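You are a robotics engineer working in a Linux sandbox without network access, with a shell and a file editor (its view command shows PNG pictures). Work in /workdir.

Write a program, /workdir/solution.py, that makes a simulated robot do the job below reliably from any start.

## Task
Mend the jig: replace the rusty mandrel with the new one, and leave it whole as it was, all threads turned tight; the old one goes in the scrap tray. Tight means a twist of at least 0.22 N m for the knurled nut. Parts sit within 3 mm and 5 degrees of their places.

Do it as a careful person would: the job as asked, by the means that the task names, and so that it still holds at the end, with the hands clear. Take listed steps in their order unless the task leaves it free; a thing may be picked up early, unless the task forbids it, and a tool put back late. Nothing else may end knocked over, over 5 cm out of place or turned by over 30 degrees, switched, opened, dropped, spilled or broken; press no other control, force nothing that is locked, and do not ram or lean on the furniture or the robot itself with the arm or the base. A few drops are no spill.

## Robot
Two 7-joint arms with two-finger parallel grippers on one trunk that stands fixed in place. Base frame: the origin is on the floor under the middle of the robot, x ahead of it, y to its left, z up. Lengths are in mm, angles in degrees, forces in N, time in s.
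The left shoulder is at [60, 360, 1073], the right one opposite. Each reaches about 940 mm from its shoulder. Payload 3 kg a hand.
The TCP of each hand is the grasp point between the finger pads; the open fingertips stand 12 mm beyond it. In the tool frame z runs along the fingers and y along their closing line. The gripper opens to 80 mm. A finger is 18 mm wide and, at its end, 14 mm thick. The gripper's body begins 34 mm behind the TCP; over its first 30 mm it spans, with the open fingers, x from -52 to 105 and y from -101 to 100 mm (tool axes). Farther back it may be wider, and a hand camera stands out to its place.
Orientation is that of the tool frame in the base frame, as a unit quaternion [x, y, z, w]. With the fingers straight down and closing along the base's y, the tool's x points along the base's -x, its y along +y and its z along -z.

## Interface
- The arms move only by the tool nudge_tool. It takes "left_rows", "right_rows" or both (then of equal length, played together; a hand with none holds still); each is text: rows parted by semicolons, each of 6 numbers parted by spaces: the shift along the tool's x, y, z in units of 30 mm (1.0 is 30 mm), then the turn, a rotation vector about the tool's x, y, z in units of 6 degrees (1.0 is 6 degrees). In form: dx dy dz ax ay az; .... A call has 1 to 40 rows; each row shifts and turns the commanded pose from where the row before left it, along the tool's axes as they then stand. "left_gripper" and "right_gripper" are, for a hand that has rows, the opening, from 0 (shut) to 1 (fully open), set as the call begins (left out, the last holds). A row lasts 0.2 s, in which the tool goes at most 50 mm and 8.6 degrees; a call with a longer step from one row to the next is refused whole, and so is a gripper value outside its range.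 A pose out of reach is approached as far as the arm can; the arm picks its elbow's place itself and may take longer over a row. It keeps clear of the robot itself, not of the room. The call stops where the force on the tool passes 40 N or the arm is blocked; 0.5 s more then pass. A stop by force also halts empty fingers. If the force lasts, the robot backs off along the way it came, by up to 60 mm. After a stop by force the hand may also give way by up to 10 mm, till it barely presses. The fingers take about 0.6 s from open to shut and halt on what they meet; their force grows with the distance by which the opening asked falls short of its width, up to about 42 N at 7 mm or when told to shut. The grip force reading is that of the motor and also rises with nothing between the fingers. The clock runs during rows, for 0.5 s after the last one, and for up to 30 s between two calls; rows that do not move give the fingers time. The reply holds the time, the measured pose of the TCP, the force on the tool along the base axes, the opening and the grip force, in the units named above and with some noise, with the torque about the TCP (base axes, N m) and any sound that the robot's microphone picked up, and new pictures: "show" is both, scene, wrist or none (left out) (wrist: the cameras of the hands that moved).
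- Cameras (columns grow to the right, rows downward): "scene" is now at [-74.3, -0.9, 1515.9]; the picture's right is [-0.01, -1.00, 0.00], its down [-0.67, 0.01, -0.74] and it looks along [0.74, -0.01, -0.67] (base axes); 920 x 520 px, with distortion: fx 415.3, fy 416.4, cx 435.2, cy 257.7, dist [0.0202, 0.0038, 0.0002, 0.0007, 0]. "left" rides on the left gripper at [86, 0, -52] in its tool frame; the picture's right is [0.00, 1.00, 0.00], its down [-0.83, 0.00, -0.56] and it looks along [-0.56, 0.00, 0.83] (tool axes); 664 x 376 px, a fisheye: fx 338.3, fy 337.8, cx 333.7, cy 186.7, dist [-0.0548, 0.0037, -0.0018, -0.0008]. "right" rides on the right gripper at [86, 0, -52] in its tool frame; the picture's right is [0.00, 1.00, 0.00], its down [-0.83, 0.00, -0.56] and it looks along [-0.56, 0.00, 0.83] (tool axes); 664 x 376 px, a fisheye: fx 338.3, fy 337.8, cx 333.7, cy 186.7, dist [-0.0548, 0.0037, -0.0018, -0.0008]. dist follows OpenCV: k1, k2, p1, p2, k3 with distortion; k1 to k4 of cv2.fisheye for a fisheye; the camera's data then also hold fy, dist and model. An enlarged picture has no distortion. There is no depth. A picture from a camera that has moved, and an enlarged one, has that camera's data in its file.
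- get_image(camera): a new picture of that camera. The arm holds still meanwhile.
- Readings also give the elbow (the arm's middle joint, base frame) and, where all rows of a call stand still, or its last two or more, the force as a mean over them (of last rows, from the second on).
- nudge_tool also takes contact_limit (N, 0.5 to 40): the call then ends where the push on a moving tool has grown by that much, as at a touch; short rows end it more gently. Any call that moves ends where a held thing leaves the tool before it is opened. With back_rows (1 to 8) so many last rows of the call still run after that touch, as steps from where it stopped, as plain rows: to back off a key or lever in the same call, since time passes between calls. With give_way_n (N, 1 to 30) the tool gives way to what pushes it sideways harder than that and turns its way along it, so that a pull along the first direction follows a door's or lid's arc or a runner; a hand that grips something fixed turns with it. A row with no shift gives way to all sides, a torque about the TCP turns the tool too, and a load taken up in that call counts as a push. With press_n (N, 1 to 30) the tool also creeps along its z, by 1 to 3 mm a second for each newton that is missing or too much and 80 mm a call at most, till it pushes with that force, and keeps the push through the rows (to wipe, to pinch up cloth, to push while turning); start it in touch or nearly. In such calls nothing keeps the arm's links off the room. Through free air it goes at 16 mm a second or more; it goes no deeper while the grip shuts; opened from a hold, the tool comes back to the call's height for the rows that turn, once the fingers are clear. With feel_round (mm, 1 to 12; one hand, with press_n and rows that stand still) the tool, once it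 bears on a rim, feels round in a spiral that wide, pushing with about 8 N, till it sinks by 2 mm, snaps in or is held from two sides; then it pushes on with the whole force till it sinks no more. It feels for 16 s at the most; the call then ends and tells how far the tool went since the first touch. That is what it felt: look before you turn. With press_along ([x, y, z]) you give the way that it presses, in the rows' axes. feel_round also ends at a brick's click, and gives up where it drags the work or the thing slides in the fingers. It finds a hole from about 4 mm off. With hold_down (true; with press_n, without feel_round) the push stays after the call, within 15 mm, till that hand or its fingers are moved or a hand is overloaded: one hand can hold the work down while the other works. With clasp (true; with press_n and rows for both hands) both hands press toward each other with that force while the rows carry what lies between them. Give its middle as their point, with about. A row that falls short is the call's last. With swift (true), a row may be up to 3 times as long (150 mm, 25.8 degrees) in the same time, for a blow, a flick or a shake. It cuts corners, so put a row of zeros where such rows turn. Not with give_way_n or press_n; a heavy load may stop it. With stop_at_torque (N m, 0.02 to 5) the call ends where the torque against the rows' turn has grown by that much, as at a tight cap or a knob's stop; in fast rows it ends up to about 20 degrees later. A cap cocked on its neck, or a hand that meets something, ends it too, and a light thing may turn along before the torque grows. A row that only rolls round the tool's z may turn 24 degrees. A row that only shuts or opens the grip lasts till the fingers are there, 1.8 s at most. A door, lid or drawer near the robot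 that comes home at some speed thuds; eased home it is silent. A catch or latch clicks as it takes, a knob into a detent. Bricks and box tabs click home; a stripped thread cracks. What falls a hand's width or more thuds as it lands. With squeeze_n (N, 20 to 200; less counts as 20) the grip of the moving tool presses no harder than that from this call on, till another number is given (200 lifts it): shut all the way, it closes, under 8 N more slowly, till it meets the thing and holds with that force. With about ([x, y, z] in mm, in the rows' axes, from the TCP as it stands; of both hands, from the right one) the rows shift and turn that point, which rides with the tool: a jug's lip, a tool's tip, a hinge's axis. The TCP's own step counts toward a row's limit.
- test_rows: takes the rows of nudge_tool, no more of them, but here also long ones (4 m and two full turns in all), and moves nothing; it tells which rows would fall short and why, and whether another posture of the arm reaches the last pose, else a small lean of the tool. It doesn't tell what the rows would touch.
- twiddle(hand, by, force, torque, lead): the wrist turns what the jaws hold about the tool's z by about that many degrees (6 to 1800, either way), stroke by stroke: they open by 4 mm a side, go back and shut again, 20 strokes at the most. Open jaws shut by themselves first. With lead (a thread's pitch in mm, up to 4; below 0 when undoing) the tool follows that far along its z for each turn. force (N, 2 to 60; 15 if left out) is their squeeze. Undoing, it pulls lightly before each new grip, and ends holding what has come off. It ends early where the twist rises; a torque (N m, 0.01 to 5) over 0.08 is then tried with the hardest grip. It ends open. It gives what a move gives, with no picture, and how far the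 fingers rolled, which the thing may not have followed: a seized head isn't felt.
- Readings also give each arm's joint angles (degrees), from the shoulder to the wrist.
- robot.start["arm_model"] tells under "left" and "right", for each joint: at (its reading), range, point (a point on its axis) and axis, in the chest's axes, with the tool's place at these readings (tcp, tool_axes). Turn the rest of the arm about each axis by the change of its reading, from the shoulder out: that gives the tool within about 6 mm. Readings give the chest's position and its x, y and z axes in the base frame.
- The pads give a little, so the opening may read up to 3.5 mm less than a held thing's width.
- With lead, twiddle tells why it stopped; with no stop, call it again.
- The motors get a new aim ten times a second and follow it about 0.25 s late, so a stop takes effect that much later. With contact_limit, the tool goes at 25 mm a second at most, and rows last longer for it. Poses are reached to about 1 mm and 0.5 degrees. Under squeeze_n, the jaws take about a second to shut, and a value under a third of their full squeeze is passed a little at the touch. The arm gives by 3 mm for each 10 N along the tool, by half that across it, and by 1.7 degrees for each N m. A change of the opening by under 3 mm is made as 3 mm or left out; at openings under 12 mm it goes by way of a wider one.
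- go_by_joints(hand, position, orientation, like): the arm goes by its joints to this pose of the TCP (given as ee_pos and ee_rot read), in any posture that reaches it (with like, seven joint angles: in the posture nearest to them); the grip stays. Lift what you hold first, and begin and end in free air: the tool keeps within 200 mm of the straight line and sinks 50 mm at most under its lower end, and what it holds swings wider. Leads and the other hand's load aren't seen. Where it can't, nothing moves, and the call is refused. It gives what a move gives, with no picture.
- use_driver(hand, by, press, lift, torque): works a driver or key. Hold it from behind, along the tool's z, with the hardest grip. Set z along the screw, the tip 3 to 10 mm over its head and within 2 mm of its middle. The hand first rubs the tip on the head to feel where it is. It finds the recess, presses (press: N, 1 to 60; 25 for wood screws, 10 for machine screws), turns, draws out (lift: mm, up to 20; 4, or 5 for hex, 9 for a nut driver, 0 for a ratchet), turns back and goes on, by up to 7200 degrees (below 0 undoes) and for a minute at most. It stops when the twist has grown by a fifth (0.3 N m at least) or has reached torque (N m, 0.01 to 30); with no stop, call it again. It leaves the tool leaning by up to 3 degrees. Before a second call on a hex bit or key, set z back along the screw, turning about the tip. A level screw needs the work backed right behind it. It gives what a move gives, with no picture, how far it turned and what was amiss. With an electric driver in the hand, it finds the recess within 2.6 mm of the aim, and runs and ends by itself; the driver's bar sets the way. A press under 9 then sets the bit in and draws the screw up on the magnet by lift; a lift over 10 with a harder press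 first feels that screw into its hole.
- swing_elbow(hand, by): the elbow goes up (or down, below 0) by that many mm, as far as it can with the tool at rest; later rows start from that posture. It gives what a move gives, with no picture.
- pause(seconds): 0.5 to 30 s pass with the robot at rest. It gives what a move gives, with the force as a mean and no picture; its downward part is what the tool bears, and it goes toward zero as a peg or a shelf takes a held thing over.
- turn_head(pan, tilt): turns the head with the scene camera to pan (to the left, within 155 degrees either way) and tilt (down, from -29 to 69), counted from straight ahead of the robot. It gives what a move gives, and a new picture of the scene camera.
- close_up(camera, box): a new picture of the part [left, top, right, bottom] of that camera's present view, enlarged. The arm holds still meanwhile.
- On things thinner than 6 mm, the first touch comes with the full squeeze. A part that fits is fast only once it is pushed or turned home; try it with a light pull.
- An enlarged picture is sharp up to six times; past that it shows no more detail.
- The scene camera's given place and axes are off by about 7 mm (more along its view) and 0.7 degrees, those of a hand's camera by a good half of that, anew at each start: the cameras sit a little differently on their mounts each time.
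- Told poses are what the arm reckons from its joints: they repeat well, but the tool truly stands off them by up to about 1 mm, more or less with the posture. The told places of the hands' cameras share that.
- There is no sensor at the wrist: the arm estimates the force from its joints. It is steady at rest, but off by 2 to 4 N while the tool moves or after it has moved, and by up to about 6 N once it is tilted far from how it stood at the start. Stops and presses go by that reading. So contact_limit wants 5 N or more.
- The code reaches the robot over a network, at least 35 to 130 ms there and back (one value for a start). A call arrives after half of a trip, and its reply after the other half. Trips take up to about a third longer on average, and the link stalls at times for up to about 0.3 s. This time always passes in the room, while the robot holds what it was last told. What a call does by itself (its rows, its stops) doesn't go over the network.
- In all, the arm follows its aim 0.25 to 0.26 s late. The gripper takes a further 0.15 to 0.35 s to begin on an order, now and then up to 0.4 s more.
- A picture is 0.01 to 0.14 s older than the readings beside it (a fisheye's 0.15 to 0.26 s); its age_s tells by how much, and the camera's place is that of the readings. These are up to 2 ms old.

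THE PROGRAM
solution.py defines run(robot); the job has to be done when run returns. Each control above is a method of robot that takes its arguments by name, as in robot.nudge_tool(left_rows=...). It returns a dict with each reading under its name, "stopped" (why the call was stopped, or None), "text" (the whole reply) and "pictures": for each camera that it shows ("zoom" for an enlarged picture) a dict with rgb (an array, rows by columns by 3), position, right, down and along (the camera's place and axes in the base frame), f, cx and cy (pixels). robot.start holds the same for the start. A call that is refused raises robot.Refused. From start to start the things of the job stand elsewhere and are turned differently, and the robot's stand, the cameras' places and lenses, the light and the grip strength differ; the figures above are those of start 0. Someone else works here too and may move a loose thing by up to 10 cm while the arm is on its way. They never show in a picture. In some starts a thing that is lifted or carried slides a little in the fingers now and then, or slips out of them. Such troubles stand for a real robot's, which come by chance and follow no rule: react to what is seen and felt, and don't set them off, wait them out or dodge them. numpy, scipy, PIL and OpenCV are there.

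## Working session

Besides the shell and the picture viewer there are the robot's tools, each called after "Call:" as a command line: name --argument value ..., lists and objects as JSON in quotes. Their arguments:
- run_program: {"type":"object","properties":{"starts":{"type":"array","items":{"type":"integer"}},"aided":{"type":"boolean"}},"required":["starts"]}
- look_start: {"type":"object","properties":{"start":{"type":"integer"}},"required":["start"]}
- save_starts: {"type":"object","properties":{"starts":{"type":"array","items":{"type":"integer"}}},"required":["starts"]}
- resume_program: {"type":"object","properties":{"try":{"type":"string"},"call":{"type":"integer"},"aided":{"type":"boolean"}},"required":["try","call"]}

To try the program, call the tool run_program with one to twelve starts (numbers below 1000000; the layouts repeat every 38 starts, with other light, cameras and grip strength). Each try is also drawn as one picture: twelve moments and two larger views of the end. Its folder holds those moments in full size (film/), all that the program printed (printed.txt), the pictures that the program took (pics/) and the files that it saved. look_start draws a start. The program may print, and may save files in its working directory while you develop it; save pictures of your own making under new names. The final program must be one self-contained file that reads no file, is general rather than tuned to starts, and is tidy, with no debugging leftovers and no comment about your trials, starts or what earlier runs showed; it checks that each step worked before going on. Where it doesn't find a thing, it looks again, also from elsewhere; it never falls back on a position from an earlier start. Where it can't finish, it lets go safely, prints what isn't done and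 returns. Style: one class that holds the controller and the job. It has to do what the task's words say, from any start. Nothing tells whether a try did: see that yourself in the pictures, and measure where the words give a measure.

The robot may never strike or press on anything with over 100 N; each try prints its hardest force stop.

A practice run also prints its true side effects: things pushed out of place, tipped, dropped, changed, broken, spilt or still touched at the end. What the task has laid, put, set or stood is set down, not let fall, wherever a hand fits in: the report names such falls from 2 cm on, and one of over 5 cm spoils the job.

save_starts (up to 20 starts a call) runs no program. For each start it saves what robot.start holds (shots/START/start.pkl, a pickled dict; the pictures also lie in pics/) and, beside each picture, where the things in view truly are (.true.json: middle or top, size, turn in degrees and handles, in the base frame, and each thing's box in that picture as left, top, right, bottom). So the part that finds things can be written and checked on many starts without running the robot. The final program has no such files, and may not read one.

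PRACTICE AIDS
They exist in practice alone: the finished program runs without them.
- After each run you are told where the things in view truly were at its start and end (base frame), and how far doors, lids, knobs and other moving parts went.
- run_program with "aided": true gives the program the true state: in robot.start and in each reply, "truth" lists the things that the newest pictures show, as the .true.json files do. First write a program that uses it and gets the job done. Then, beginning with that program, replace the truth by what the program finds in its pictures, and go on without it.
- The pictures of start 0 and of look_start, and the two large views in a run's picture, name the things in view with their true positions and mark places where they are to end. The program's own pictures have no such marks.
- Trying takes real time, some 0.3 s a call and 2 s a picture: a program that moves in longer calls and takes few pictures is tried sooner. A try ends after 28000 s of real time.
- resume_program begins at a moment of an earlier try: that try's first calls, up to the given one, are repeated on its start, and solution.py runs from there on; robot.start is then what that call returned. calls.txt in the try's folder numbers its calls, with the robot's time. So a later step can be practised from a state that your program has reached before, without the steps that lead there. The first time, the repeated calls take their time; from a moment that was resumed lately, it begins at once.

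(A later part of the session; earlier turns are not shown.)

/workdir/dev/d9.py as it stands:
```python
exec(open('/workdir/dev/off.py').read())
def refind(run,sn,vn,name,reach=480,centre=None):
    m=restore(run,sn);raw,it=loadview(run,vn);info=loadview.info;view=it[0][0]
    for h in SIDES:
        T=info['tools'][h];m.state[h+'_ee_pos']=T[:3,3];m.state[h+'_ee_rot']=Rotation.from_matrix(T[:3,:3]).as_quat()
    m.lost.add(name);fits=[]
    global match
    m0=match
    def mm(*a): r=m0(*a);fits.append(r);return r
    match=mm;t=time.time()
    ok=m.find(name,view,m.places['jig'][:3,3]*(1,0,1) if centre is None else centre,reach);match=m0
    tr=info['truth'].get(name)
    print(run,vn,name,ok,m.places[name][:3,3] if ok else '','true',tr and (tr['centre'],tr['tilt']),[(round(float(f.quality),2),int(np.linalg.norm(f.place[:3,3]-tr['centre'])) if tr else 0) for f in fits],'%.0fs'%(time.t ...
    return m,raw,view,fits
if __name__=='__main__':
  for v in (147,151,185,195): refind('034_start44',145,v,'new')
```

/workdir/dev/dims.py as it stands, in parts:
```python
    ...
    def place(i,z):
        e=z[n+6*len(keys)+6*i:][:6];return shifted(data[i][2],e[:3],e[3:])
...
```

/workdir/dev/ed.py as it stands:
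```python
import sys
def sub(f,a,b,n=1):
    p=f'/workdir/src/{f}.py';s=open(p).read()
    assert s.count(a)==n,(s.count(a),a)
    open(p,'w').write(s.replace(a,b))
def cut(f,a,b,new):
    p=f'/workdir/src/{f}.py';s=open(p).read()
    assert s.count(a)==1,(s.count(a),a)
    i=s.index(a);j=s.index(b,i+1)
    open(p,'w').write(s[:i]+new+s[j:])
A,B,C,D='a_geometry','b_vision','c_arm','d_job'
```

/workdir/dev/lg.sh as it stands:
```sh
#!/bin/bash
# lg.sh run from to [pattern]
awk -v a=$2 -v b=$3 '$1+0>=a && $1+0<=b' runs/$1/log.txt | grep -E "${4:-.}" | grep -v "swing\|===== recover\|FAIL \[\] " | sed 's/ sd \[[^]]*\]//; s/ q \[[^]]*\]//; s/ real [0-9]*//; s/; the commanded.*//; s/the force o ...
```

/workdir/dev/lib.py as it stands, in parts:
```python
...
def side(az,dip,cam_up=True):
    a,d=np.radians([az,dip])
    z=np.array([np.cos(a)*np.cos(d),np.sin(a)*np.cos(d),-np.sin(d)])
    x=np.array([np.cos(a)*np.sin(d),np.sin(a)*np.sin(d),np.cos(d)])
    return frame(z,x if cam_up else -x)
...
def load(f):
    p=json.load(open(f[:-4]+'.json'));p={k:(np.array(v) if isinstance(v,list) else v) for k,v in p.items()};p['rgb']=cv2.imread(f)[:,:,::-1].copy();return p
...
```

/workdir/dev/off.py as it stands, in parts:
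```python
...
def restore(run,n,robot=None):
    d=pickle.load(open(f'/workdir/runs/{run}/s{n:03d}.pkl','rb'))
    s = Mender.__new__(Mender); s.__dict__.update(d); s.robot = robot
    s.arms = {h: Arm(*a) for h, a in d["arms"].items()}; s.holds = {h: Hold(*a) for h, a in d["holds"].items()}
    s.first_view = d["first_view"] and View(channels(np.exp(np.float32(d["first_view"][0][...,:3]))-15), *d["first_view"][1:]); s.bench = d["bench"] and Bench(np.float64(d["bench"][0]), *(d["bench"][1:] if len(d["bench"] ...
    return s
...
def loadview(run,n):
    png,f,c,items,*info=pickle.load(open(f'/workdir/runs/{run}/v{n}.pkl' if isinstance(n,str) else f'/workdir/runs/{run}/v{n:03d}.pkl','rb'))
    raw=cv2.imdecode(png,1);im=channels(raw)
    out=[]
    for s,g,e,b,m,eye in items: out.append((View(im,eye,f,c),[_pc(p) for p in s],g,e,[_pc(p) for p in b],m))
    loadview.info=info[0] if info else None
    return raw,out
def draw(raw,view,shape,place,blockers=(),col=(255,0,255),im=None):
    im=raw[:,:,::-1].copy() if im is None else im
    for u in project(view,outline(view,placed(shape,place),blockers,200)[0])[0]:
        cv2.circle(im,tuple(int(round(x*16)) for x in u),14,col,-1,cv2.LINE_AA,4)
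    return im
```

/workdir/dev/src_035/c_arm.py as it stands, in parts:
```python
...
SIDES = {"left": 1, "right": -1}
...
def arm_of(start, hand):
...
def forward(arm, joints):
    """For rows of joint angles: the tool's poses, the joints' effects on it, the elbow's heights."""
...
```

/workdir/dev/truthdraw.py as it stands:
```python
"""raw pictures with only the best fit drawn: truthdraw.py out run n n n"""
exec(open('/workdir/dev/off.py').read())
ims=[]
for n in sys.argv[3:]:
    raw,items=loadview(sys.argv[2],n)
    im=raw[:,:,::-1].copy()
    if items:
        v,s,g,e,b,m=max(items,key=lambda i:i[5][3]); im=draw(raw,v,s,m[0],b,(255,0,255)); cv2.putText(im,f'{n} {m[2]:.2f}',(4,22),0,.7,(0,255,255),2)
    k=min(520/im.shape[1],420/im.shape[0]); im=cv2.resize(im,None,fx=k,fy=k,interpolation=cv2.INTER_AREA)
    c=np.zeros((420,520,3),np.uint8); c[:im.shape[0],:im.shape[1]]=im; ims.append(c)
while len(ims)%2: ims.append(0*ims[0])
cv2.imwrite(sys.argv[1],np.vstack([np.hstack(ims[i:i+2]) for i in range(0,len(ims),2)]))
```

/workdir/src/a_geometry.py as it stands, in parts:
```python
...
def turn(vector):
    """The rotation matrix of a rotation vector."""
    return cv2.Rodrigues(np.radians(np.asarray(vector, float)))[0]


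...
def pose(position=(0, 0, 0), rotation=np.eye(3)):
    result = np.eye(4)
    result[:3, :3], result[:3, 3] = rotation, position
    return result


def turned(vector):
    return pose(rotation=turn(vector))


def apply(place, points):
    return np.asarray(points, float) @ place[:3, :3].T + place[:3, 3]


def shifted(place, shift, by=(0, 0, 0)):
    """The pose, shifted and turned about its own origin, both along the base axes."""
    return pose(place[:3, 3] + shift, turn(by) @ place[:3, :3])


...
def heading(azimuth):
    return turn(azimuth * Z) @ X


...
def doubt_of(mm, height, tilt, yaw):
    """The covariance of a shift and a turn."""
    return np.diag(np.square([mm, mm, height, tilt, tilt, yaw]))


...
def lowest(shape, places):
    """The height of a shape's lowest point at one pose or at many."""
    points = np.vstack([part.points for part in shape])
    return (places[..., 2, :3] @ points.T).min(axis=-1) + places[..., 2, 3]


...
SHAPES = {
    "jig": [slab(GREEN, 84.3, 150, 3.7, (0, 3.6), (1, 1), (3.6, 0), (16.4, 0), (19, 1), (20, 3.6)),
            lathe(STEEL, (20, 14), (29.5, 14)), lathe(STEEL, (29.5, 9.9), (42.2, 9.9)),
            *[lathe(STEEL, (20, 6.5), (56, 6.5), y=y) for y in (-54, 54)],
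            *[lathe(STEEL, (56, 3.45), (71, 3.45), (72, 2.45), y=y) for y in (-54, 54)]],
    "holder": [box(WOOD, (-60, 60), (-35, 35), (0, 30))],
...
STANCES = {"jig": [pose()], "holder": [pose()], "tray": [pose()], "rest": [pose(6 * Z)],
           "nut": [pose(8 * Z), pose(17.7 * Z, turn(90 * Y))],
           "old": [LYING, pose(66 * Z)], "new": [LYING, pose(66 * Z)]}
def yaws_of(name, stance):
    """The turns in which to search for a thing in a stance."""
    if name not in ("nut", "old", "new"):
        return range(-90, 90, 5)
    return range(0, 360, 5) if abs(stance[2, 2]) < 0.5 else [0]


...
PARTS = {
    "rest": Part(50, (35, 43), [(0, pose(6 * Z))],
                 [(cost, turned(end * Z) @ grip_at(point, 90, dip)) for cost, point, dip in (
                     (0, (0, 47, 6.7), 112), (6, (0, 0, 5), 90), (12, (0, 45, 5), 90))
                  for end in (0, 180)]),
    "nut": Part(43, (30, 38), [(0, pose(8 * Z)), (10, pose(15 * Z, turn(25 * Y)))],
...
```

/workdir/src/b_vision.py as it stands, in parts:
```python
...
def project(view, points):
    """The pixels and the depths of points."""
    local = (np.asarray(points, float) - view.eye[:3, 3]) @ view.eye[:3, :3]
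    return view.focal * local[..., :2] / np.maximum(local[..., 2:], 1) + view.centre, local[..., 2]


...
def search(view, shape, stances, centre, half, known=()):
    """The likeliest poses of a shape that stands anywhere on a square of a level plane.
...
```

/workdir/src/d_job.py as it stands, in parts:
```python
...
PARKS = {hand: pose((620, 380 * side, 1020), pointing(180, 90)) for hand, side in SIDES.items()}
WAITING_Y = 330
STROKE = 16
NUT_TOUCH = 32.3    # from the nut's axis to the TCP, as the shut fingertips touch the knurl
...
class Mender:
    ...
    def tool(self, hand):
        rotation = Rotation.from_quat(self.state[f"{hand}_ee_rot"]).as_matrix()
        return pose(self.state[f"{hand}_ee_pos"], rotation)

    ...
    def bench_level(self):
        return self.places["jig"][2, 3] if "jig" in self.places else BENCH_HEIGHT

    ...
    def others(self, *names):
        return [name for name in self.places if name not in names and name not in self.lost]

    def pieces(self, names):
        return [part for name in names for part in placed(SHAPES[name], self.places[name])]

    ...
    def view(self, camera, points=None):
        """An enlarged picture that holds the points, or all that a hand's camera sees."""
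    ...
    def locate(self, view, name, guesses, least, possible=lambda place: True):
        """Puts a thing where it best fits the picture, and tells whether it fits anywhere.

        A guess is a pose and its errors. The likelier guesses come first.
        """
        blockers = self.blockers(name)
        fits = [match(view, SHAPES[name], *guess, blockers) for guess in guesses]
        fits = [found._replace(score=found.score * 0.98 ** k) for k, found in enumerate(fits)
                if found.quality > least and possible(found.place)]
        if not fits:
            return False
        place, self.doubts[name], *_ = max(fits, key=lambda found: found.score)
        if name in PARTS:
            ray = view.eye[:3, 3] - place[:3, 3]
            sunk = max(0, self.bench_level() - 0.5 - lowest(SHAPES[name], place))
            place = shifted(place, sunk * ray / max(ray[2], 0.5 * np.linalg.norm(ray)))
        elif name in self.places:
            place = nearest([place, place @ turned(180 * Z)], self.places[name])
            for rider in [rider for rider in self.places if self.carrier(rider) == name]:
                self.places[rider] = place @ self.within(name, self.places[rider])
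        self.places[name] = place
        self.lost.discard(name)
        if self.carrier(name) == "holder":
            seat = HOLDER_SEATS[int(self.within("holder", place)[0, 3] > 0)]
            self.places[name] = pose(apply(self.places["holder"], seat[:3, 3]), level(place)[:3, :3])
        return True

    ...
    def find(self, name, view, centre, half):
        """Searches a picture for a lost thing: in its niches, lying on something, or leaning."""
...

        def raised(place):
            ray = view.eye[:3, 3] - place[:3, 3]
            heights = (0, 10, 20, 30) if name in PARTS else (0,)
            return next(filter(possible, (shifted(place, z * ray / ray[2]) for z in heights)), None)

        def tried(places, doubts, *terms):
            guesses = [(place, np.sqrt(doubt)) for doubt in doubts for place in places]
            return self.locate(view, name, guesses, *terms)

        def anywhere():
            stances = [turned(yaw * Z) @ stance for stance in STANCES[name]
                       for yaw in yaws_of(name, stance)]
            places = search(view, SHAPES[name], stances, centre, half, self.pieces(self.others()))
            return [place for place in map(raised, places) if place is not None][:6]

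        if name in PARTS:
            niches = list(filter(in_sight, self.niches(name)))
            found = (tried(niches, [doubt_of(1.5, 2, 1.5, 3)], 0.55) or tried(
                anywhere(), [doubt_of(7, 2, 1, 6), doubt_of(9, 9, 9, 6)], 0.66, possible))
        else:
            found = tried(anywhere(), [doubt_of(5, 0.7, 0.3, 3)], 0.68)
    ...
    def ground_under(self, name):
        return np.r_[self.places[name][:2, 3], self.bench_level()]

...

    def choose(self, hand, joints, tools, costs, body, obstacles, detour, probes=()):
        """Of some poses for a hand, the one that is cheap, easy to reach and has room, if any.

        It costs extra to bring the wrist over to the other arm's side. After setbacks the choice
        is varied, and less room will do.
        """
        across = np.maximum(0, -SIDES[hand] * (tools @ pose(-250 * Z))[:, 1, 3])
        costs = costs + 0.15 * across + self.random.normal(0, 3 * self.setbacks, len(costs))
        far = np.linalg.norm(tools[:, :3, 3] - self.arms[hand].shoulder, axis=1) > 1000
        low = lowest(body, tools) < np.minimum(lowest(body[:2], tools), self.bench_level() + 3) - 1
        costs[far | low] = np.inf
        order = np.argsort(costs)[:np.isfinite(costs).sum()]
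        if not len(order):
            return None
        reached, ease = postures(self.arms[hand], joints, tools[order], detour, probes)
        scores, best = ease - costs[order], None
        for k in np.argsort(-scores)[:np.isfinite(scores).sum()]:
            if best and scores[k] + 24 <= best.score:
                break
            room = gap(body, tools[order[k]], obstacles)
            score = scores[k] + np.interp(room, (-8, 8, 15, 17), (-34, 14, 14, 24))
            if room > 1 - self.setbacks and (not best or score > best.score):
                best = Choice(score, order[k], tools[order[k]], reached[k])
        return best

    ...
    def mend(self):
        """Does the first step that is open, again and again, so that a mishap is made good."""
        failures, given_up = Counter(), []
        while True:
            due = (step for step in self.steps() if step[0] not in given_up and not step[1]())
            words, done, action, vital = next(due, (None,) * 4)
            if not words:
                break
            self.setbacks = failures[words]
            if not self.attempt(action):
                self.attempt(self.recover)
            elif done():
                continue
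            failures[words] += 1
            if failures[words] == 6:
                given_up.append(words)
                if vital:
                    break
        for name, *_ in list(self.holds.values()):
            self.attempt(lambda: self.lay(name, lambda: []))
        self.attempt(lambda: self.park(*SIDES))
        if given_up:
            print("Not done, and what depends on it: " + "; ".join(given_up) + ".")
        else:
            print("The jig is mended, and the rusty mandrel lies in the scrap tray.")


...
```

```bash
cd /workdir && for r in runs/040_start* runs/041_start* runs/039_start*; do [ -f $r/log.txt ] && awk '/===== take_nut_off/{f=1} /===== \[.old/{f=0} f&&/plan_held nut/{print}' $r/log.txt | sed 's/\[ */[/g; s/  */ /g; s/array//g' | cut -c1-150 | sed "s|^|$(basename $r) |"; done
```

```text
040_start14  82 173.6 plan_held nut (20, 25, ([862.1, 409.6, 769.3]), 'z[81 47 -34] x[30 17 94]', ([2, 63, -4, 76, -129, 36, -30])) 0.3s
040_start27 101 206.7 plan_held nut (19, 26, ([653.6, 393.6, 770.2]), 'z[81 47 -34] x[30 17 94]', ([16, 39, -11, 125, -139, 53, -6])) 0.4s
040_start28 119 228.1 plan_held nut (8, 32, ([911.7, 376.6, 768.9]), 'z[66 66 -34] x[24 24 94]', ([4, 77, 2, 52, -100, 47, -55])) 0.2s
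040_start29  82 178.5 plan_held nut (9, 31, ([911.8, 376.6, 769.1]), 'z[66 66 -34] x[24 24 94]', ([4, 77, 2, 52, -101, 48, -55])) 0.2s
040_start30  94 190.2 plan_held nut (5, 31, ([913.8, 376.6, 769.8]), 'z[66 66 -34] x[24 24 94]', ([4, 78, 2, 51, -101, 47, -56])) 0.4s
040_start31  82 182.0 plan_held nut (20, 25, ([861.1, 409.6, 768.4]), 'z[81 47 -34] x[30 17 94]', ([2, 63, -4, 76, -129, 36, -30])) 0.4s
040_start32  82 180.2 plan_held nut (13, 27, ([892.8, 408.6, 769.3]), 'z[66 66 -34] x[24 24 94]', ([3, 71, 0, 62, -104, 46, -49])) 0.5s
040_start33  75 172.7 plan_held nut (19, 26, ([911.5, 409.6, 769. ]), 'z[81 47 -34] x[30 17 94]', ([0, 73, -2, 57, -120, 31, -43])) 0.4s
040_start34  77 171.1 plan_held nut (15, 30, ([910.6, 393.6, 769.5]), 'z[81 47 -34] x[30 17 94]', ([0, 72, 0, 58, -120, 33, -44])) 0.4s
040_start35 107 216.0 plan_held nut (7, 31, ([913. , 376.6, 769.5]), 'z[66 66 -34] x[24 24 94]', ([4, 77, 2, 51, -100, 47, -56])) 0.3s
040_start36 117 240.6 plan_held nut (8, 31, ([913. , 376.6, 770.3]), 'z[66 66 -34] x[24 24 94]', ([4, 77, 2, 51, -100, 47, -56])) 0.5s
040_start37  77 176.7 plan_held nut (13, 28, ([912.4, 424.6, 769.4]), 'z[66 66 -34] x[24 24 94]', ([0, 77, 1, 52, -103, 44, -54])) 0.4s
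041_start65 136 324.7 plan_held nut (21, 24, ([719.7, 409.6, 770.5]), 'z[81 47 -34] x[30 17 94]', ([11, 45, -10, 112, -139, 47, -10])) 0.2s
041_start66 131 243.8 plan_held nut (16, 29, ([673.3, 393.6, 769.3]), 'z[81 47 -34] x[30 17 94]', ([14, 41, -10, 121, -138, 52, -7])) 1.0s
041_start68 103 211.4 plan_held nut (17, 29, ([689.1, 393.6, 769.6]), 'z[81 47 -34] x[30 17 94]', ([13, 42, -9, 118, -138, 51, -9])) 0.6s
041_start68 134 276.1 plan_held nut (24, 25, ([708.1, 391.3, 769.6]), 'z[24 91 -34] x[9 33 94]', ([25, 54, -15, 96, -72, 63, -35])) 0.5s
041_start69 141 324.9 plan_held nut (21, 24, ([767.6, 409.6, 769.3]), 'z[81 47 -34] x[30 17 94]', ([9, 50, -9, 101, -136, 43, -15])) 0.7s
041_start70 119 340.9 plan_held nut (17, 29, ([639.8, 393.6, 770.2]), 'z[81 47 -34] x[30 17 94]', ([17, 38, -11, 128, -139, 54, -5])) 0.5s
041_start71  82 177.0 plan_held nut (18, 25, ([606.9, 409.6, 769.7]), 'z[81 47 -34] x[30 17 94]', ([17, 36, -12, 134, -142, 57, -1])) 1.5s
041_start72 127 267.1 plan_held nut (19, 29, ([817.1, 391.8, 770.1]), 'z[47 81 -34] x[17 30 94]', ([10, 62, -2, 78, -92, 60, -42])) 0.8s
```

```bash
cd /workdir && dev/lg.sh 041_start67 0 999 '=====|TROUBLE|INJECT|locate rest' | cut -c1-220 | tail -32; dev/lg.sh 041_start70 185 230 '=====|TROUBLE|INJECT|locate new' | cut -c1-220
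```

```text
 70 320.8 locate rest FAIL [0.0] [73-172.0, 735.0]
 70 320.8 locate rest OK [0.47, 0.58, 0.77, 0.56, 0.43, 0.73, 0.42, 0.36] [724.5 -182.4 750.5] tilt 32.7 yaw 30.6 moved [19.9 17.4] err [-5.5 -10.4 15.5] true yaw -59.0 tilt 31
 75 358.0 locate rest FAIL [0.0] [73-172.0, 735.0]
 75 358.0 locate rest OK [0.52, 0.39, 0.67, 0.44, 0.39, 0.35, 0.51] [708.9 -174.4 758.5] tilt 38.6 yaw 29.8 moved [19.3 16.3] err [-21.1 -2.4 23.5] true yaw -59.0 tilt 31
 75 358.0 ===== ['rest']('lay',)
 83 398.6 locate rest FAIL [0.43] [73-172.0, 735.0]
 83 398.6 TROUBLE the paper rest is not where it was expected
 84 402.6 ===== find_lost
 86 403.7 locate rest FAIL [0.0] [73-172.0, 735.0]
 86 403.7 locate rest OK [0.46, 0.58, 0.72, 0.62, 0.46, 0.4, 0.71, 0.37] [724.6 -183.1 751. ] tilt 32.9 yaw 30.0 moved [19.5 15.6] err [-5.4 -11.1 16. ] true yaw -59.0 tilt 31
 91 440.9 locate rest FAIL [0.0] [73-172.0, 735.0]
 91 440.9 locate rest OK [0.52, 0.38, 0.5, 0.66, 0.4, 0.45, 0.68] [709.3 -174.5 758.1] tilt 38.0 yaw 29.6 moved [19. 15.3] err [-20.7 -2.5 23.1] true yaw -59.0 tilt 31
 91 440.9 ===== ['rest']('lay',)
 98 480.3 locate rest FAIL [0.45] [73-172.0, 735.0]
 98 480.3 TROUBLE the paper rest is not where it was expected
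 99 484.2 ===== find_lost
101 485.3 locate rest FAIL [0.0] [73-172.0, 735.0]
101 485.3 locate rest OK [0.51, 0.62, 0.71, 0.37, 0.73, 0.36] [722.9 -178.1 750.2] tilt 33.3 yaw 30.3 moved [16.2 13.6] err [-7.1 -6.1 15.2] true yaw -59.0 tilt 31
105 520.8 locate rest FAIL [0.0] [73-172.0, 735.0]
105 520.8 locate rest OK [0.51, 0.36, 0.66, 0.41, 0.67, 0.37, 0.45] [709.1 -174.2 758.4] tilt 38.3 yaw 29.6 moved [16.6 14. ] err [-20.9 -2.2 23.4] true yaw -59.0 tilt 31
105 520.8 ===== ['rest']('lay',)
113 562.4 locate rest FAIL [0.42] [73-172.0, 735.0]
113 562.4 TROUBLE the paper rest is not where it was expected
114 566.2 ===== find_lost
116 567.3 locate rest FAIL [0.0] [73-172.0, 735.0]
116 567.3 locate rest OK [0.46, 0.57, 0.46, 0.77, 0.4, 0.56, 0.73, 0.41, 0.73] [724.8 -182.5 750.2] tilt 32.4 yaw 30.3 moved [19.6 16.8] err [-5.2 -10.5 15.2] true yaw -59.0 tilt 31
121 604.5 locate rest FAIL [0.0] [73-172.0, 735.0]
121 604.5 locate rest OK [0.52, 0.38, 0.49, 0.66, 0.44, 0.42, 0.68] [726.3 -172.6 738.3] tilt 20.3 yaw 31.1 moved [15.6 14.1] err [-3.7 -0.6 3.3] true yaw -59.0 tilt 31
121 604.5 ===== ['rest']('lay',)
127 642.6 locate rest FAIL [0.41] [73-172.0, 735.0]
127 642.6 TROUBLE the paper rest is not where it was expected
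130 649.0 ===== []('park', 'SIDES')
187 477.4 INJECT new 9
189 482.4 TROUBLE the new mandrel slipped out of the fingers
190 485.0 ===== find_lost
192 486.1 locate new FAIL [0.0] [752.0, -135.0, 806.0]
192 486.1 locate new OK [0.82, 0.51, 0.53, 0.38, 0.51, 0.44, 0.81, 0.51, 0.5, 0.53, 0.54, 0.44] [750.6 -135.2 805.2] tilt 0.4 yaw 2.1 moved [68.9 42.8] err [-1.4 -0.2 -0.8] true yaw -72.0 tilt 0
196 507.1 locate new FAIL [0.0] [752.0, -135.0, 806.0]
196 507.1 locate new FAIL [0.45, 0.43, 0.47, 0.56, 0.8, 0.59, 0.47, 0.43, 0.51, 0.55, 0.79, 0.59] [752.0, -135.0, 806.0]
200 527.6 locate new FAIL [0.0] [752.0, -135.0, 806.0]
200 527.6 locate new FAIL [0.4, 0.44, 0.51, 0.51, 0.44, 0.45, 0.39, 0.52, 0.56, 0.6, 0.52, 0.47] [752.0, -135.0, 806.0]
201 527.6 locate new FAIL [0.0] [752.0, -135.0, 806.0]
201 527.6 locate new FAIL [0.5, 0.43, 0.51, 0.5, 0.46, 0.43, 0.51, 0.47, 0.52, 0.49, 0.5, 0.53] [752.0, -135.0, 806.0]
202 527.6 locate new FAIL [0.0] [752.0, -135.0, 806.0]
202 527.6 locate new OK [0.44, 0.43, 0.53, 0.72, 0.57, 0.36, 0.52, 0.37, 0.54, 0.74, 0.65, 0.38] [779.6 -140.3 784.7] tilt 10.2 yaw -0.8 moved [35.9 10.7] err [27.6 -5.3 -21.3] true yaw -72.0 tilt 0
206 568.0 locate new FAIL [0.0] [752.0, -135.0, 806.0]
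206 568.0 locate new OK [0.65, 0.53, 0.48, 0.49, 0.55, 0.56, 0.67, 0.66, 0.54, 0.5, 0.56, 0.63] [880.3 -74. 736.6] tilt 98.1 yaw 75.9 moved [129.8 116.1] err [128.3 61. -69.4] true yaw -72.0 tilt 0
206 568.0 ===== fit_mandrel
206 568.0 TROUBLE no hand can take the new mandrel
207 588.1 ===== find_lost
209 589.3 locate new FAIL [0.0] [752.0, -135.0, 806.0]
209 589.3 locate new OK [0.68, 0.47, 0.64, 0.55, 0.62, 0.48, 0.64, 0.62, 0.67, 0.5, 0.64, 0.64] [897.5 50.1 726.5] tilt 93.1 yaw -92.8 moved [125.7 176.8] err [145.5 185.1 -79.5] true yaw -72.0 tilt 0
213 608.0 locate new FAIL [0.0] [752.0, -135.0, 806.0]
213 608.0 locate new FAIL [0.51, 0.5, 0.55, 0.41, 0.5, 0.57, 0.59, 0.58, 0.58, 0.59, 0.51, 0.57] [752.0, -135.0, 806.0]
217 630.4 locate new FAIL [0.0] [752.0, -135.0, 806.0]
217 630.4 locate new FAIL [0.56, 0.52, 0.49, 0.5, 0.44, 0.55, 0.56, 0.63, 0.49, 0.5, 0.44, 0.56] [752.0, -135.0, 806.0]
218 630.4 locate new FAIL [0.0] [752.0, -135.0, 806.0]
218 630.4 locate new FAIL [0.48, 0.42, 0.51, 0.46, 0.49, 0.45, 0.53, 0.48, 0.54, 0.51, 0.49, 0.53] [752.0, -135.0, 806.0]
219 630.4 locate new FAIL [0.0] [752.0, -135.0, 806.0]
219 630.4 locate new OK [0.45, 0.42, 0.52, 0.69, 0.61, 0.35, 0.53, 0.54, 0.74, 0.67, 0.38] [780.1 -140.4 784.6] tilt 10.9 yaw -0.7 moved [231.2 115.2] err [28.1 -5.4 -21.4] true yaw -72.0 tilt 0
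223 671.4 locate new FAIL [0.0] [752.0, -135.0, 806.0]
223 671.4 locate new OK [0.46, 0.5, 0.65, 0.68, 0.52, 0.52, 0.64, 0.54, 0.68, 0.7, 0.52, 0.51] [881.6 -74.2 735.3] tilt 96.4 yaw 81.7 moved [130.8 116.4] err [129.6 60.8 -70.7] true yaw -72.0 tilt 0
223 671.4 ===== fit_mandrel
223 671.4 TROUBLE no hand can take the new mandrel
224 690.4 ===== find_lost
226 691.5 locate new FAIL [0.0] [752.0, -135.0, 806.0]
226 691.5 locate new OK [0.5, 0.64, 0.54, 0.39, 0.62, 0.63, 0.51, 0.66, 0.63, 0.56, 0.66, 0.63] [878.2 -76.2 738.7] tilt 98.7 yaw 82.8 moved [5.2 3.2] err [126.2 58.8 -67.3] true yaw -72.0 tilt 0
230 707.5 locate new FAIL [0.0] [752.0, -135.0, 806.0]
230 707.5 locate new FAIL [0.5, 0.53, 0.51, 0.48, 0.48, 0.51, 0.56, 0.56, 0.52, 0.56, 0.52, 0.55] [752.0, -135.0, 806.0]
```

```bash
cd /workdir && python dev/truthdraw.py /tmp/a.jpg 041_start67 70 75 83 121 && python - <<'E'
import re,glob,pickle
exec(open('/workdir/dev/off.py').read())
st=pickle.load(open('shots/0/start.pkl','rb'))
arms={h:arm_of(st,h) for h in SIDES}
a=arms['left'];print('joint points in tool frame',apply(np.linalg.inv(a.tool),a.points))
spine=np.outer(np.arange(-300,1,75),Z)
for f in sorted(glob.glob('runs/04[01]_start*/log.txt')):
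    q={};best=(1e9,)
    for l in open(f):
        m=re.search(r'^ *(\d+) .*(nudge|go_by|swing) ([lr]) .* q \[([^\]]*)\]',l)
        if m:
            h='left' if m[3]=='l' else 'right'
            q[h]=apply(forward(arms[h],np.array([m[4].split()],float))[0][0],spine)
            if len(q)==2: best=min(best,(round(np.linalg.norm(q['left'][:,None]-q['right'],axis=-1).min()),int(m[1])))
    print(f[5:17],best,end='; ')
E
```

```text
Traceback (most recent call last):
  File "/workdir/dev/truthdraw.py", line 5, in <module>
    raw,items=loadview(sys.argv[2],n)
              ~~~~~~~~^^^^^^^^^^^^^^^
  File "<string>", line 14, in loadview
FileNotFoundError: [Errno 2] No such file or directory: '/workdir/runs/041_start67/v70.pkl'
```

View /tmp/a.jpg

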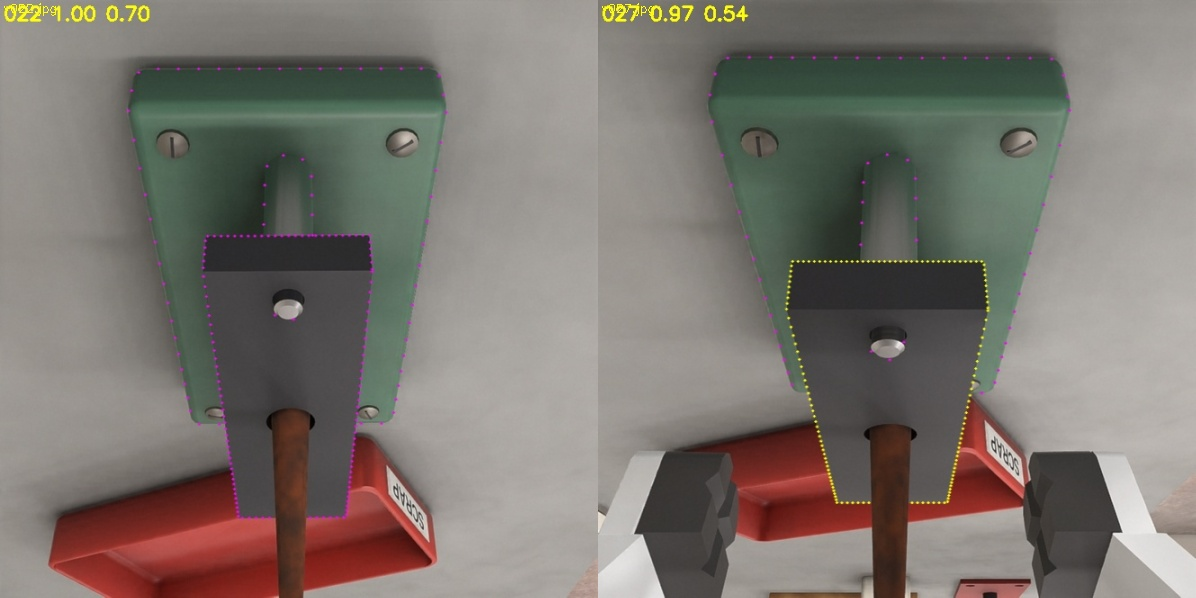

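```bash
cd /workdir && python dev/truthdraw.py /tmp/b.jpg 041_start67 070 075 083 121; python - <<'E'
import re,glob,pickle
exec(open('/workdir/dev/off.py').read())
st=pickle.load(open('shots/0/start.pkl','rb'))
arms={h:arm_of(st,h) for h in SIDES}
a=arms['left'];print('joint points in tool frame',apply(np.linalg.inv(a.tool),a.points)[4:])
spine=np.outer(np.arange(-300,1,75),Z)
for f in sorted(glob.glob('runs/04[01]_start*/log.txt')):
    q={};best=(1e9,)
    for l in open(f):
        m=re.search(r'^ *(\d+) .*(nudge|go_by|swing) ([lr]) .* q \[([^\]]*)\]',l)
        if m:
            h='left' if m[3]=='l' else 'right'
            q[h]=apply(forward(arms[h],np.array([m[4].split()],float))[0][0],spine)
            if len(q)==2: best=min(best,(round(np.linalg.norm(q['left'][:,None]-q['right'],axis=-1).min()),int(m[1])))
    print(f[5:17],best,end='; ')
E
```

```text
joint points in tool frame [[  84.1   25.9 -206.9]
 [  84.1   25.9 -206.9]
 [  -0.     0.  -100. ]]
040_start14/ (252, 111); 040_start27/ (281, 123); 040_start28/ (211, 147); 040_start29/ (234, 124); 040_start30/ (188, 113); 040_start31/ (247, 104); 040_start32/ (150, 100); 040_start33/ (258, 99); 040_start34/ (187, 99); 040_start35/ (200, 129); 040_start36/ (203, 141); 040_start37/ (114, 98); 041_start65/ (210, 165); 041_start66/ (321, 131); 041_start67/ (351, 125); 041_start68/ (133, 183); 041_start69/ (279, 220); 041_start70/ (226, 167); 041_start71/ (193, 150); 041_start72/ (92, 182); 
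```

View /tmp/b.jpg

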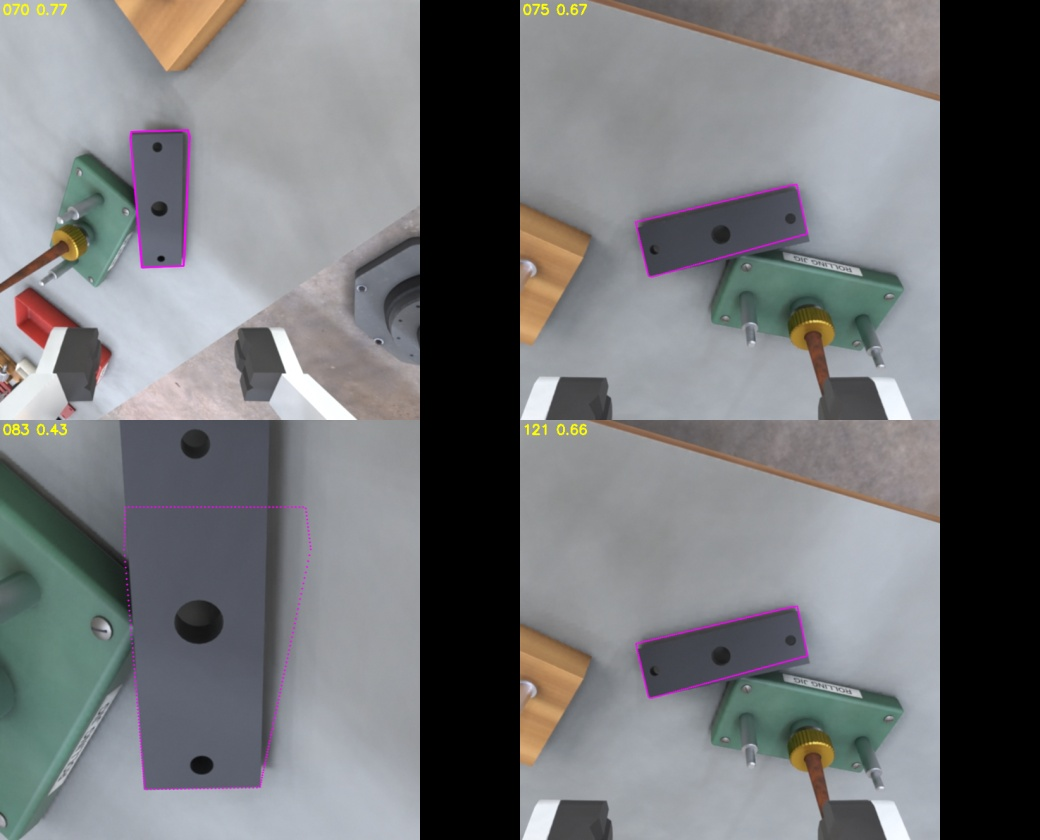

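```bash
cd /workdir && cp -r src dev/src_041 && python - <<'E'
exec(open('dev/ed.py').read())
cut(D,'''        def raised(place):
''','''        if name in PARTS:
            niches =''','''        def raised(place):
            ray = view.eye[:3, 3] - place[:3, 3]
            sunk = self.bench_level() - lowest(SHAPES[name], place)
            heights = sunk + np.array([0, 10, 20, 30] if name in PARTS else [0])
            return next(filter(possible, (shifted(place, z * ray / ray[2]) for z in heights)), None)

        def tried(places, doubts, *terms):
            guesses = [(place, np.sqrt(doubt)) for doubt in doubts for place in places]
            return self.locate(view, name, guesses, *terms)

        def anywhere():
            stances = [turned(yaw * Z) @ stance for stance in STANCES[name]
                       for yaw in yaws_of(name, stance)]
            places = search(view, SHAPES[name], stances, centre, half, self.pieces(self.others()))
            if name == "rest" and places:
                places[1:1] = [places[0] @ turned(roll * Y) for roll in (-30, 30)]
            last = [self.places[name]] if name in self.places else []
            return last + [place for place in map(raised, places) if place is not None][:7]

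''')
sub(D,'''        It costs extra to bring the wrist over to the other arm's side. After setbacks the choice
        is varied, and less room will do.
        """
        across = np.maximum(0, -SIDES[hand] * (tools @ pose(-250 * Z))[:, 1, 3])
        costs = costs + 0.15 * across + self.random.normal(0, 3 * self.setbacks, len(costs))
''','''        After setbacks the choice is varied, and a little less room will do.
        """
        costs = costs + self.crowding(hand, tools)
        costs += self.random.normal(0, 3 * self.setbacks, len(costs))
''')
sub(D,'''            if room > 1 - self.setbacks and''','''            if room > max(1 - self.setbacks, -1) and''')
sub(D,'''    def choose(self,''','''    def crowding(self, hand, tools):
        """The cost of a wrist on the other arm's side, or near a hand that waits with a part."""
        costs = 0.15 * np.maximum(0, -SIDES[hand] * (tools @ pose(-250 * Z))[:, 1, 3])
        spine = np.outer(range(-300, 1, 75), Z)
        points = np.array([apply(tool, spine) for tool in tools])[:, :, None]
        for other in self.holds.keys() - {hand}:
            distances = np.linalg.norm(points - apply(self.tool(other), spine), axis=-1)
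            costs += np.interp(distances.min(axis=(1, 2)), (100, 150), (80, 0))
        return costs

    def choose(self,''')
sub(D,"failures[words] == 6","failures[words] == ATTEMPTS")
sub(D,"WAITING_Y = 330\n","ATTEMPTS = 10\nWAITING_Y = 330\n")
E
cat > /tmp/t1.py <<'E'
exec(open('/workdir/dev/d9.py').read().split("if __name__")[0])
def seq(run,sn,name,items):
    last=None
    for vn,half in items:
        m=restore(run,sn);raw,it=loadview(run,vn);info=loadview.info;view=it[0][0]
        for h in SIDES:
            T=info['tools'][h];m.state[h+'_ee_pos']=T[:3,3];m.state[h+'_ee_rot']=Rotation.from_matrix(T[:3,:3]).as_quat()
        if last is not None: m.places[name]=last
        m.lost.add(name);fits=[]
        global match
        m0=match
        def mm(*a): r=m0(*a);fits.append(r);return r
        match=mm;t=time.time()
        ok=m.find(name,view,m.ground_under(name),half);match=m0
        tr=info['truth'].get(name);p=m.places[name]
        print(run,vn,ok,p[:3,3]-tr['centre'],'tilt',round(np.degrees(np.arccos(p[2,2]))),tr['tilt'],[(round(float(f.quality),2),int(np.linalg.norm(f.place[:3,3]-tr['centre']))) for f in fits],'%.0fs'%(time.time()-t))
        last=p
if __name__=='__main__':
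    seq('041_start67',84,'rest',[(86,90),(91,90)])
    seq('041_start67',114,'rest',[(116,90),(121,90)])
    seq('041_start70',190,'new',[(192,90),(196,90)])
    seq('041_start70',190,'new',[(192,90),(202,180),(206,90)])
E
OMP_NUM_THREADS=1 python /tmp/t1.py
```

```text
041_start67 86 True [ -4.9 -10.2  14.8] tilt 33 31 [(0.0, 116), (0.0, 124), (0.0, 124), (0.0, 124), (0.0, 115), (0.0, 115), (0.0, 115), (0.0, 115), (0.0, 115), (0.0, 115), (0.0, 115), (0.0, 115), (0.0, 115), (0.0, 115), (0.0, 115), (0.0, 115), (0.0, 115), (0.0, 115), (0.0, 115), (0.0, 115), (0.0, 115), (0.53, 29), (0.46, 10), (0.58, 4), (0.46, 9), (0.0, 49), (0.0, 57), (0.0, 28), (0.58, 21), (0.62, 35), (0.72, 20), (0.7, 18), (0.53, 18), (0.62, 26), (0.46, 27), (0.4, 29), (0.71, 30)] 32s
041_start67 91 True [-10.7  -6.1  16.3] tilt 18 31 [(0.0, 116), (0.0, 124), (0.0, 124), (0.0, 124), (0.0, 115), (0.0, 115), (0.0, 115), (0.0, 115), (0.0, 115), (0.0, 115), (0.0, 115), (0.0, 115), (0.0, 115), (0.0, 115), (0.0, 115), (0.0, 115), (0.0, 115), (0.0, 115), (0.0, 115), (0.0, 115), (0.0, 115), (0.6, 29), (0.52, 6), (0.59, 3), (0.53, 9), (0.0, 56), (0.5, 4), (0.38, 57), (0.0, 56), (0.66, 15), (0.66, 11), (0.68, 20), (0.57, 9), (0.43, 16), (0.65, 13), (0.43, 56), (0.0, 56)] 36s
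041_start67 116 True [ -5.3 -10.9  15.8] tilt 33 31 [(0.0, 116), (0.0, 124), (0.0, 124), (0.0, 124), (0.0, 115), (0.0, 115), (0.0, 115), (0.0, 115), (0.0, 115), (0.0, 115), (0.0, 115), (0.0, 115), (0.0, 115), (0.0, 115), (0.0, 115), (0.0, 115), (0.0, 115), (0.0, 115), (0.0, 115), (0.0, 115), (0.0, 115), (0.54, 28), (0.46, 10), (0.58, 3), (0.47, 8), (0.0, 56), (0.0, 51), (0.57, 20), (0.0, 29), (0.64, 34), (0.77, 19), (0.75, 19), (0.53, 20), (0.4, 52), (0.56, 3), (0.73, 28), (0.41, 29)] 31s
041_start67 121 True [-15.2  -9.4  23.6] tilt 26 31 [(0.0, 116), (0.0, 124), (0.0, 124), (0.0, 124), (0.0, 115), (0.0, 115), (0.0, 115), (0.0, 115), (0.0, 115), (0.0, 115), (0.0, 115), (0.0, 115), (0.0, 115), (0.0, 115), (0.0, 115), (0.0, 115), (0.0, 115), (0.0, 115), (0.0, 115), (0.0, 115), (0.0, 115), (0.59, 27), (0.52, 6), (0.59, 3), (0.52, 9), (0.0, 57), (0.39, 57), (0.0, 57), (0.0, 19), (0.67, 29), (0.66, 11), (0.71, 41), (0.57, 9), (0.43, 17), (0.41, 55), (0.0, 57), (0.36, 33)] 37s
041_start70 192 True [-1.4 -0.2 -0.8] tilt 0 0 [(0.0, 135), (0.58, 71), (0.82, 1), (0.52, 159), (0.52, 163), (0.4, 167), (0.52, 163), (0.44, 187), (0.53, 178), (0.59, 74), (0.81, 2), (0.49, 177), (0.5, 168), (0.52, 202), (0.51, 170), (0.44, 176), (0.54, 196)] 12s
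041_start70 196 True [-1.9 -2.4  0. ] tilt 0 0 [(0.0, 114), (0.0, 135), (0.0, 57), (0.87, 3), (0.47, 147), (0.44, 136), (0.47, 138), (0.57, 163), (0.8, 29), (0.6, 163), (0.57, 163), (0.87, 3), (0.47, 133), (0.43, 146), (0.53, 126), (0.55, 169), (0.79, 22), (0.58, 158), (0.6, 172)] 13s
041_start70 192 True [-1.4 -0.2 -0.8] tilt 0 0 [(0.0, 135), (0.58, 71), (0.82, 1), (0.52, 159), (0.52, 163), (0.4, 167), (0.52, 163), (0.44, 187), (0.53, 178), (0.59, 74), (0.81, 2), (0.49, 177), (0.5, 168), (0.52, 202), (0.51, 170), (0.44, 176), (0.54, 196)] 12s
041_start70 202 True [-1.  -0.6 -0.6] tilt 1 0 [(0.0, 114), (0.0, 135), (0.0, 57), (0.75, 1), (0.0, 195), (0.47, 185), (0.53, 164), (0.5, 246), (0.0, 216), (0.0, 104), (0.52, 246), (0.74, 1), (0.36, 194), (0.56, 194), (0.54, 145), (0.56, 241), (0.47, 229), (0.56, 113), (0.54, 251)] 10s
041_start70 206 True [-1.4 -2.2 -0.1] tilt 0 0 [(0.0, 114), (0.0, 135), (0.0, 57), (0.87, 2), (0.37, 184), (0.66, 221), (0.63, 168), (0.48, 127), (0.52, 162), (0.64, 219), (0.62, 179), (0.86, 4), (0.62, 176), (0.65, 224), (0.6, 160), (0.54, 116), (0.54, 170), (0.62, 197), (0.67, 161)] 13s
```

```bash
cd /workdir && cat > /tmp/t2.py <<'E'
exec(open('/workdir/dev/d9.py').read().split("if __name__")[0])
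ims=[]
for vn in (86,91):
    m=restore('041_start67',84);raw,it=loadview('041_start67',vn);info=loadview.info;view=it[0][0];tr=info['truth']['rest'];print(tr)
    res=[]
    for az in range(0,360,30):
        g=pose(tr['centre'],turn(31*heading(az))@turn((tr['yaw']+90)*Z))
        f=match(view,SHAPES['rest'],g,np.sqrt(doubt_of(1.5,1.5,6,3)),m.pieces(['jig']))
        res.append((f.quality,f.score,az,f))
    res.sort(key=lambda r:-r[0])
    for q,s,az,f in res[:4]: print(vn,az,round(q,2),round(s),f.place[:3,3]-tr['centre'],(f.place[:3,:3]*100).round().T.ravel())
    f=res[0][3];im=draw(raw,view,SHAPES['rest'],f.place,m.pieces(['jig']));u=project(view,f.place[:3,3])[0].astype(int)
    ims.append(cv2.resize(im[max(0,u[1]-170):u[1]+170,max(0,u[0]-170):u[0]+170],(600,600)))
cv2.imwrite('/tmp/c.jpg',np.hstack(ims))
E
OMP_NUM_THREADS=1 python /tmp/t2.py
```

```text
{'name': 'paper rest', 'centre': [730.0, -172.0, 735.0], 'size': [128.0, 40.0, 12.0], 'yaw': -59.0, 'tilt': 31, 'foot_top_z': [720.0, 751.0]}
86 270 0.58 117 [-2.2 -2.5  0. ] [ 73.  43.  53. -50.  87.  -1. -46. -26.  85.]
86 330 0.58 118 [-1.9 -1.7 -1.4] [ 73.  43.  53. -51.  86.   1. -45. -28.  85.]
86 240 0.58 92 [-2.3 -2.7  0.5] [ 74.  43.  52. -50.  87.  -1. -46. -25.  85.]
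86 300 0.58 125 [-2.  -2.1 -0.7] [ 73.  43.  53. -50.  86.   0. -46. -27.  85.]
{'name': 'paper rest', 'centre': [730.0, -172.0, 735.0], 'size': [128.0, 40.0, 12.0], 'yaw': -59.0, 'tilt': 31, 'foot_top_z': [720.0, 751.0]}
91 180 0.69 136 [-2.2  1.9 -0.4] [ 82.  40.  40. -35.  92. -20. -45.   2.  89.]
91 270 0.63 158 [-5.7  1.   2.1] [ 78.  44.  45. -35.  90. -27. -52.   6.  85.]
91 240 0.63 168 [-3.1  1.7  0.3] [ 86.  44.  27. -39.  89. -22. -33.   8.  94.]
91 60 0.62 100 [-3.1 -0.1  1.9] [ 79.  51.  35. -55.  84.   2. -28. -21.  94.]
```

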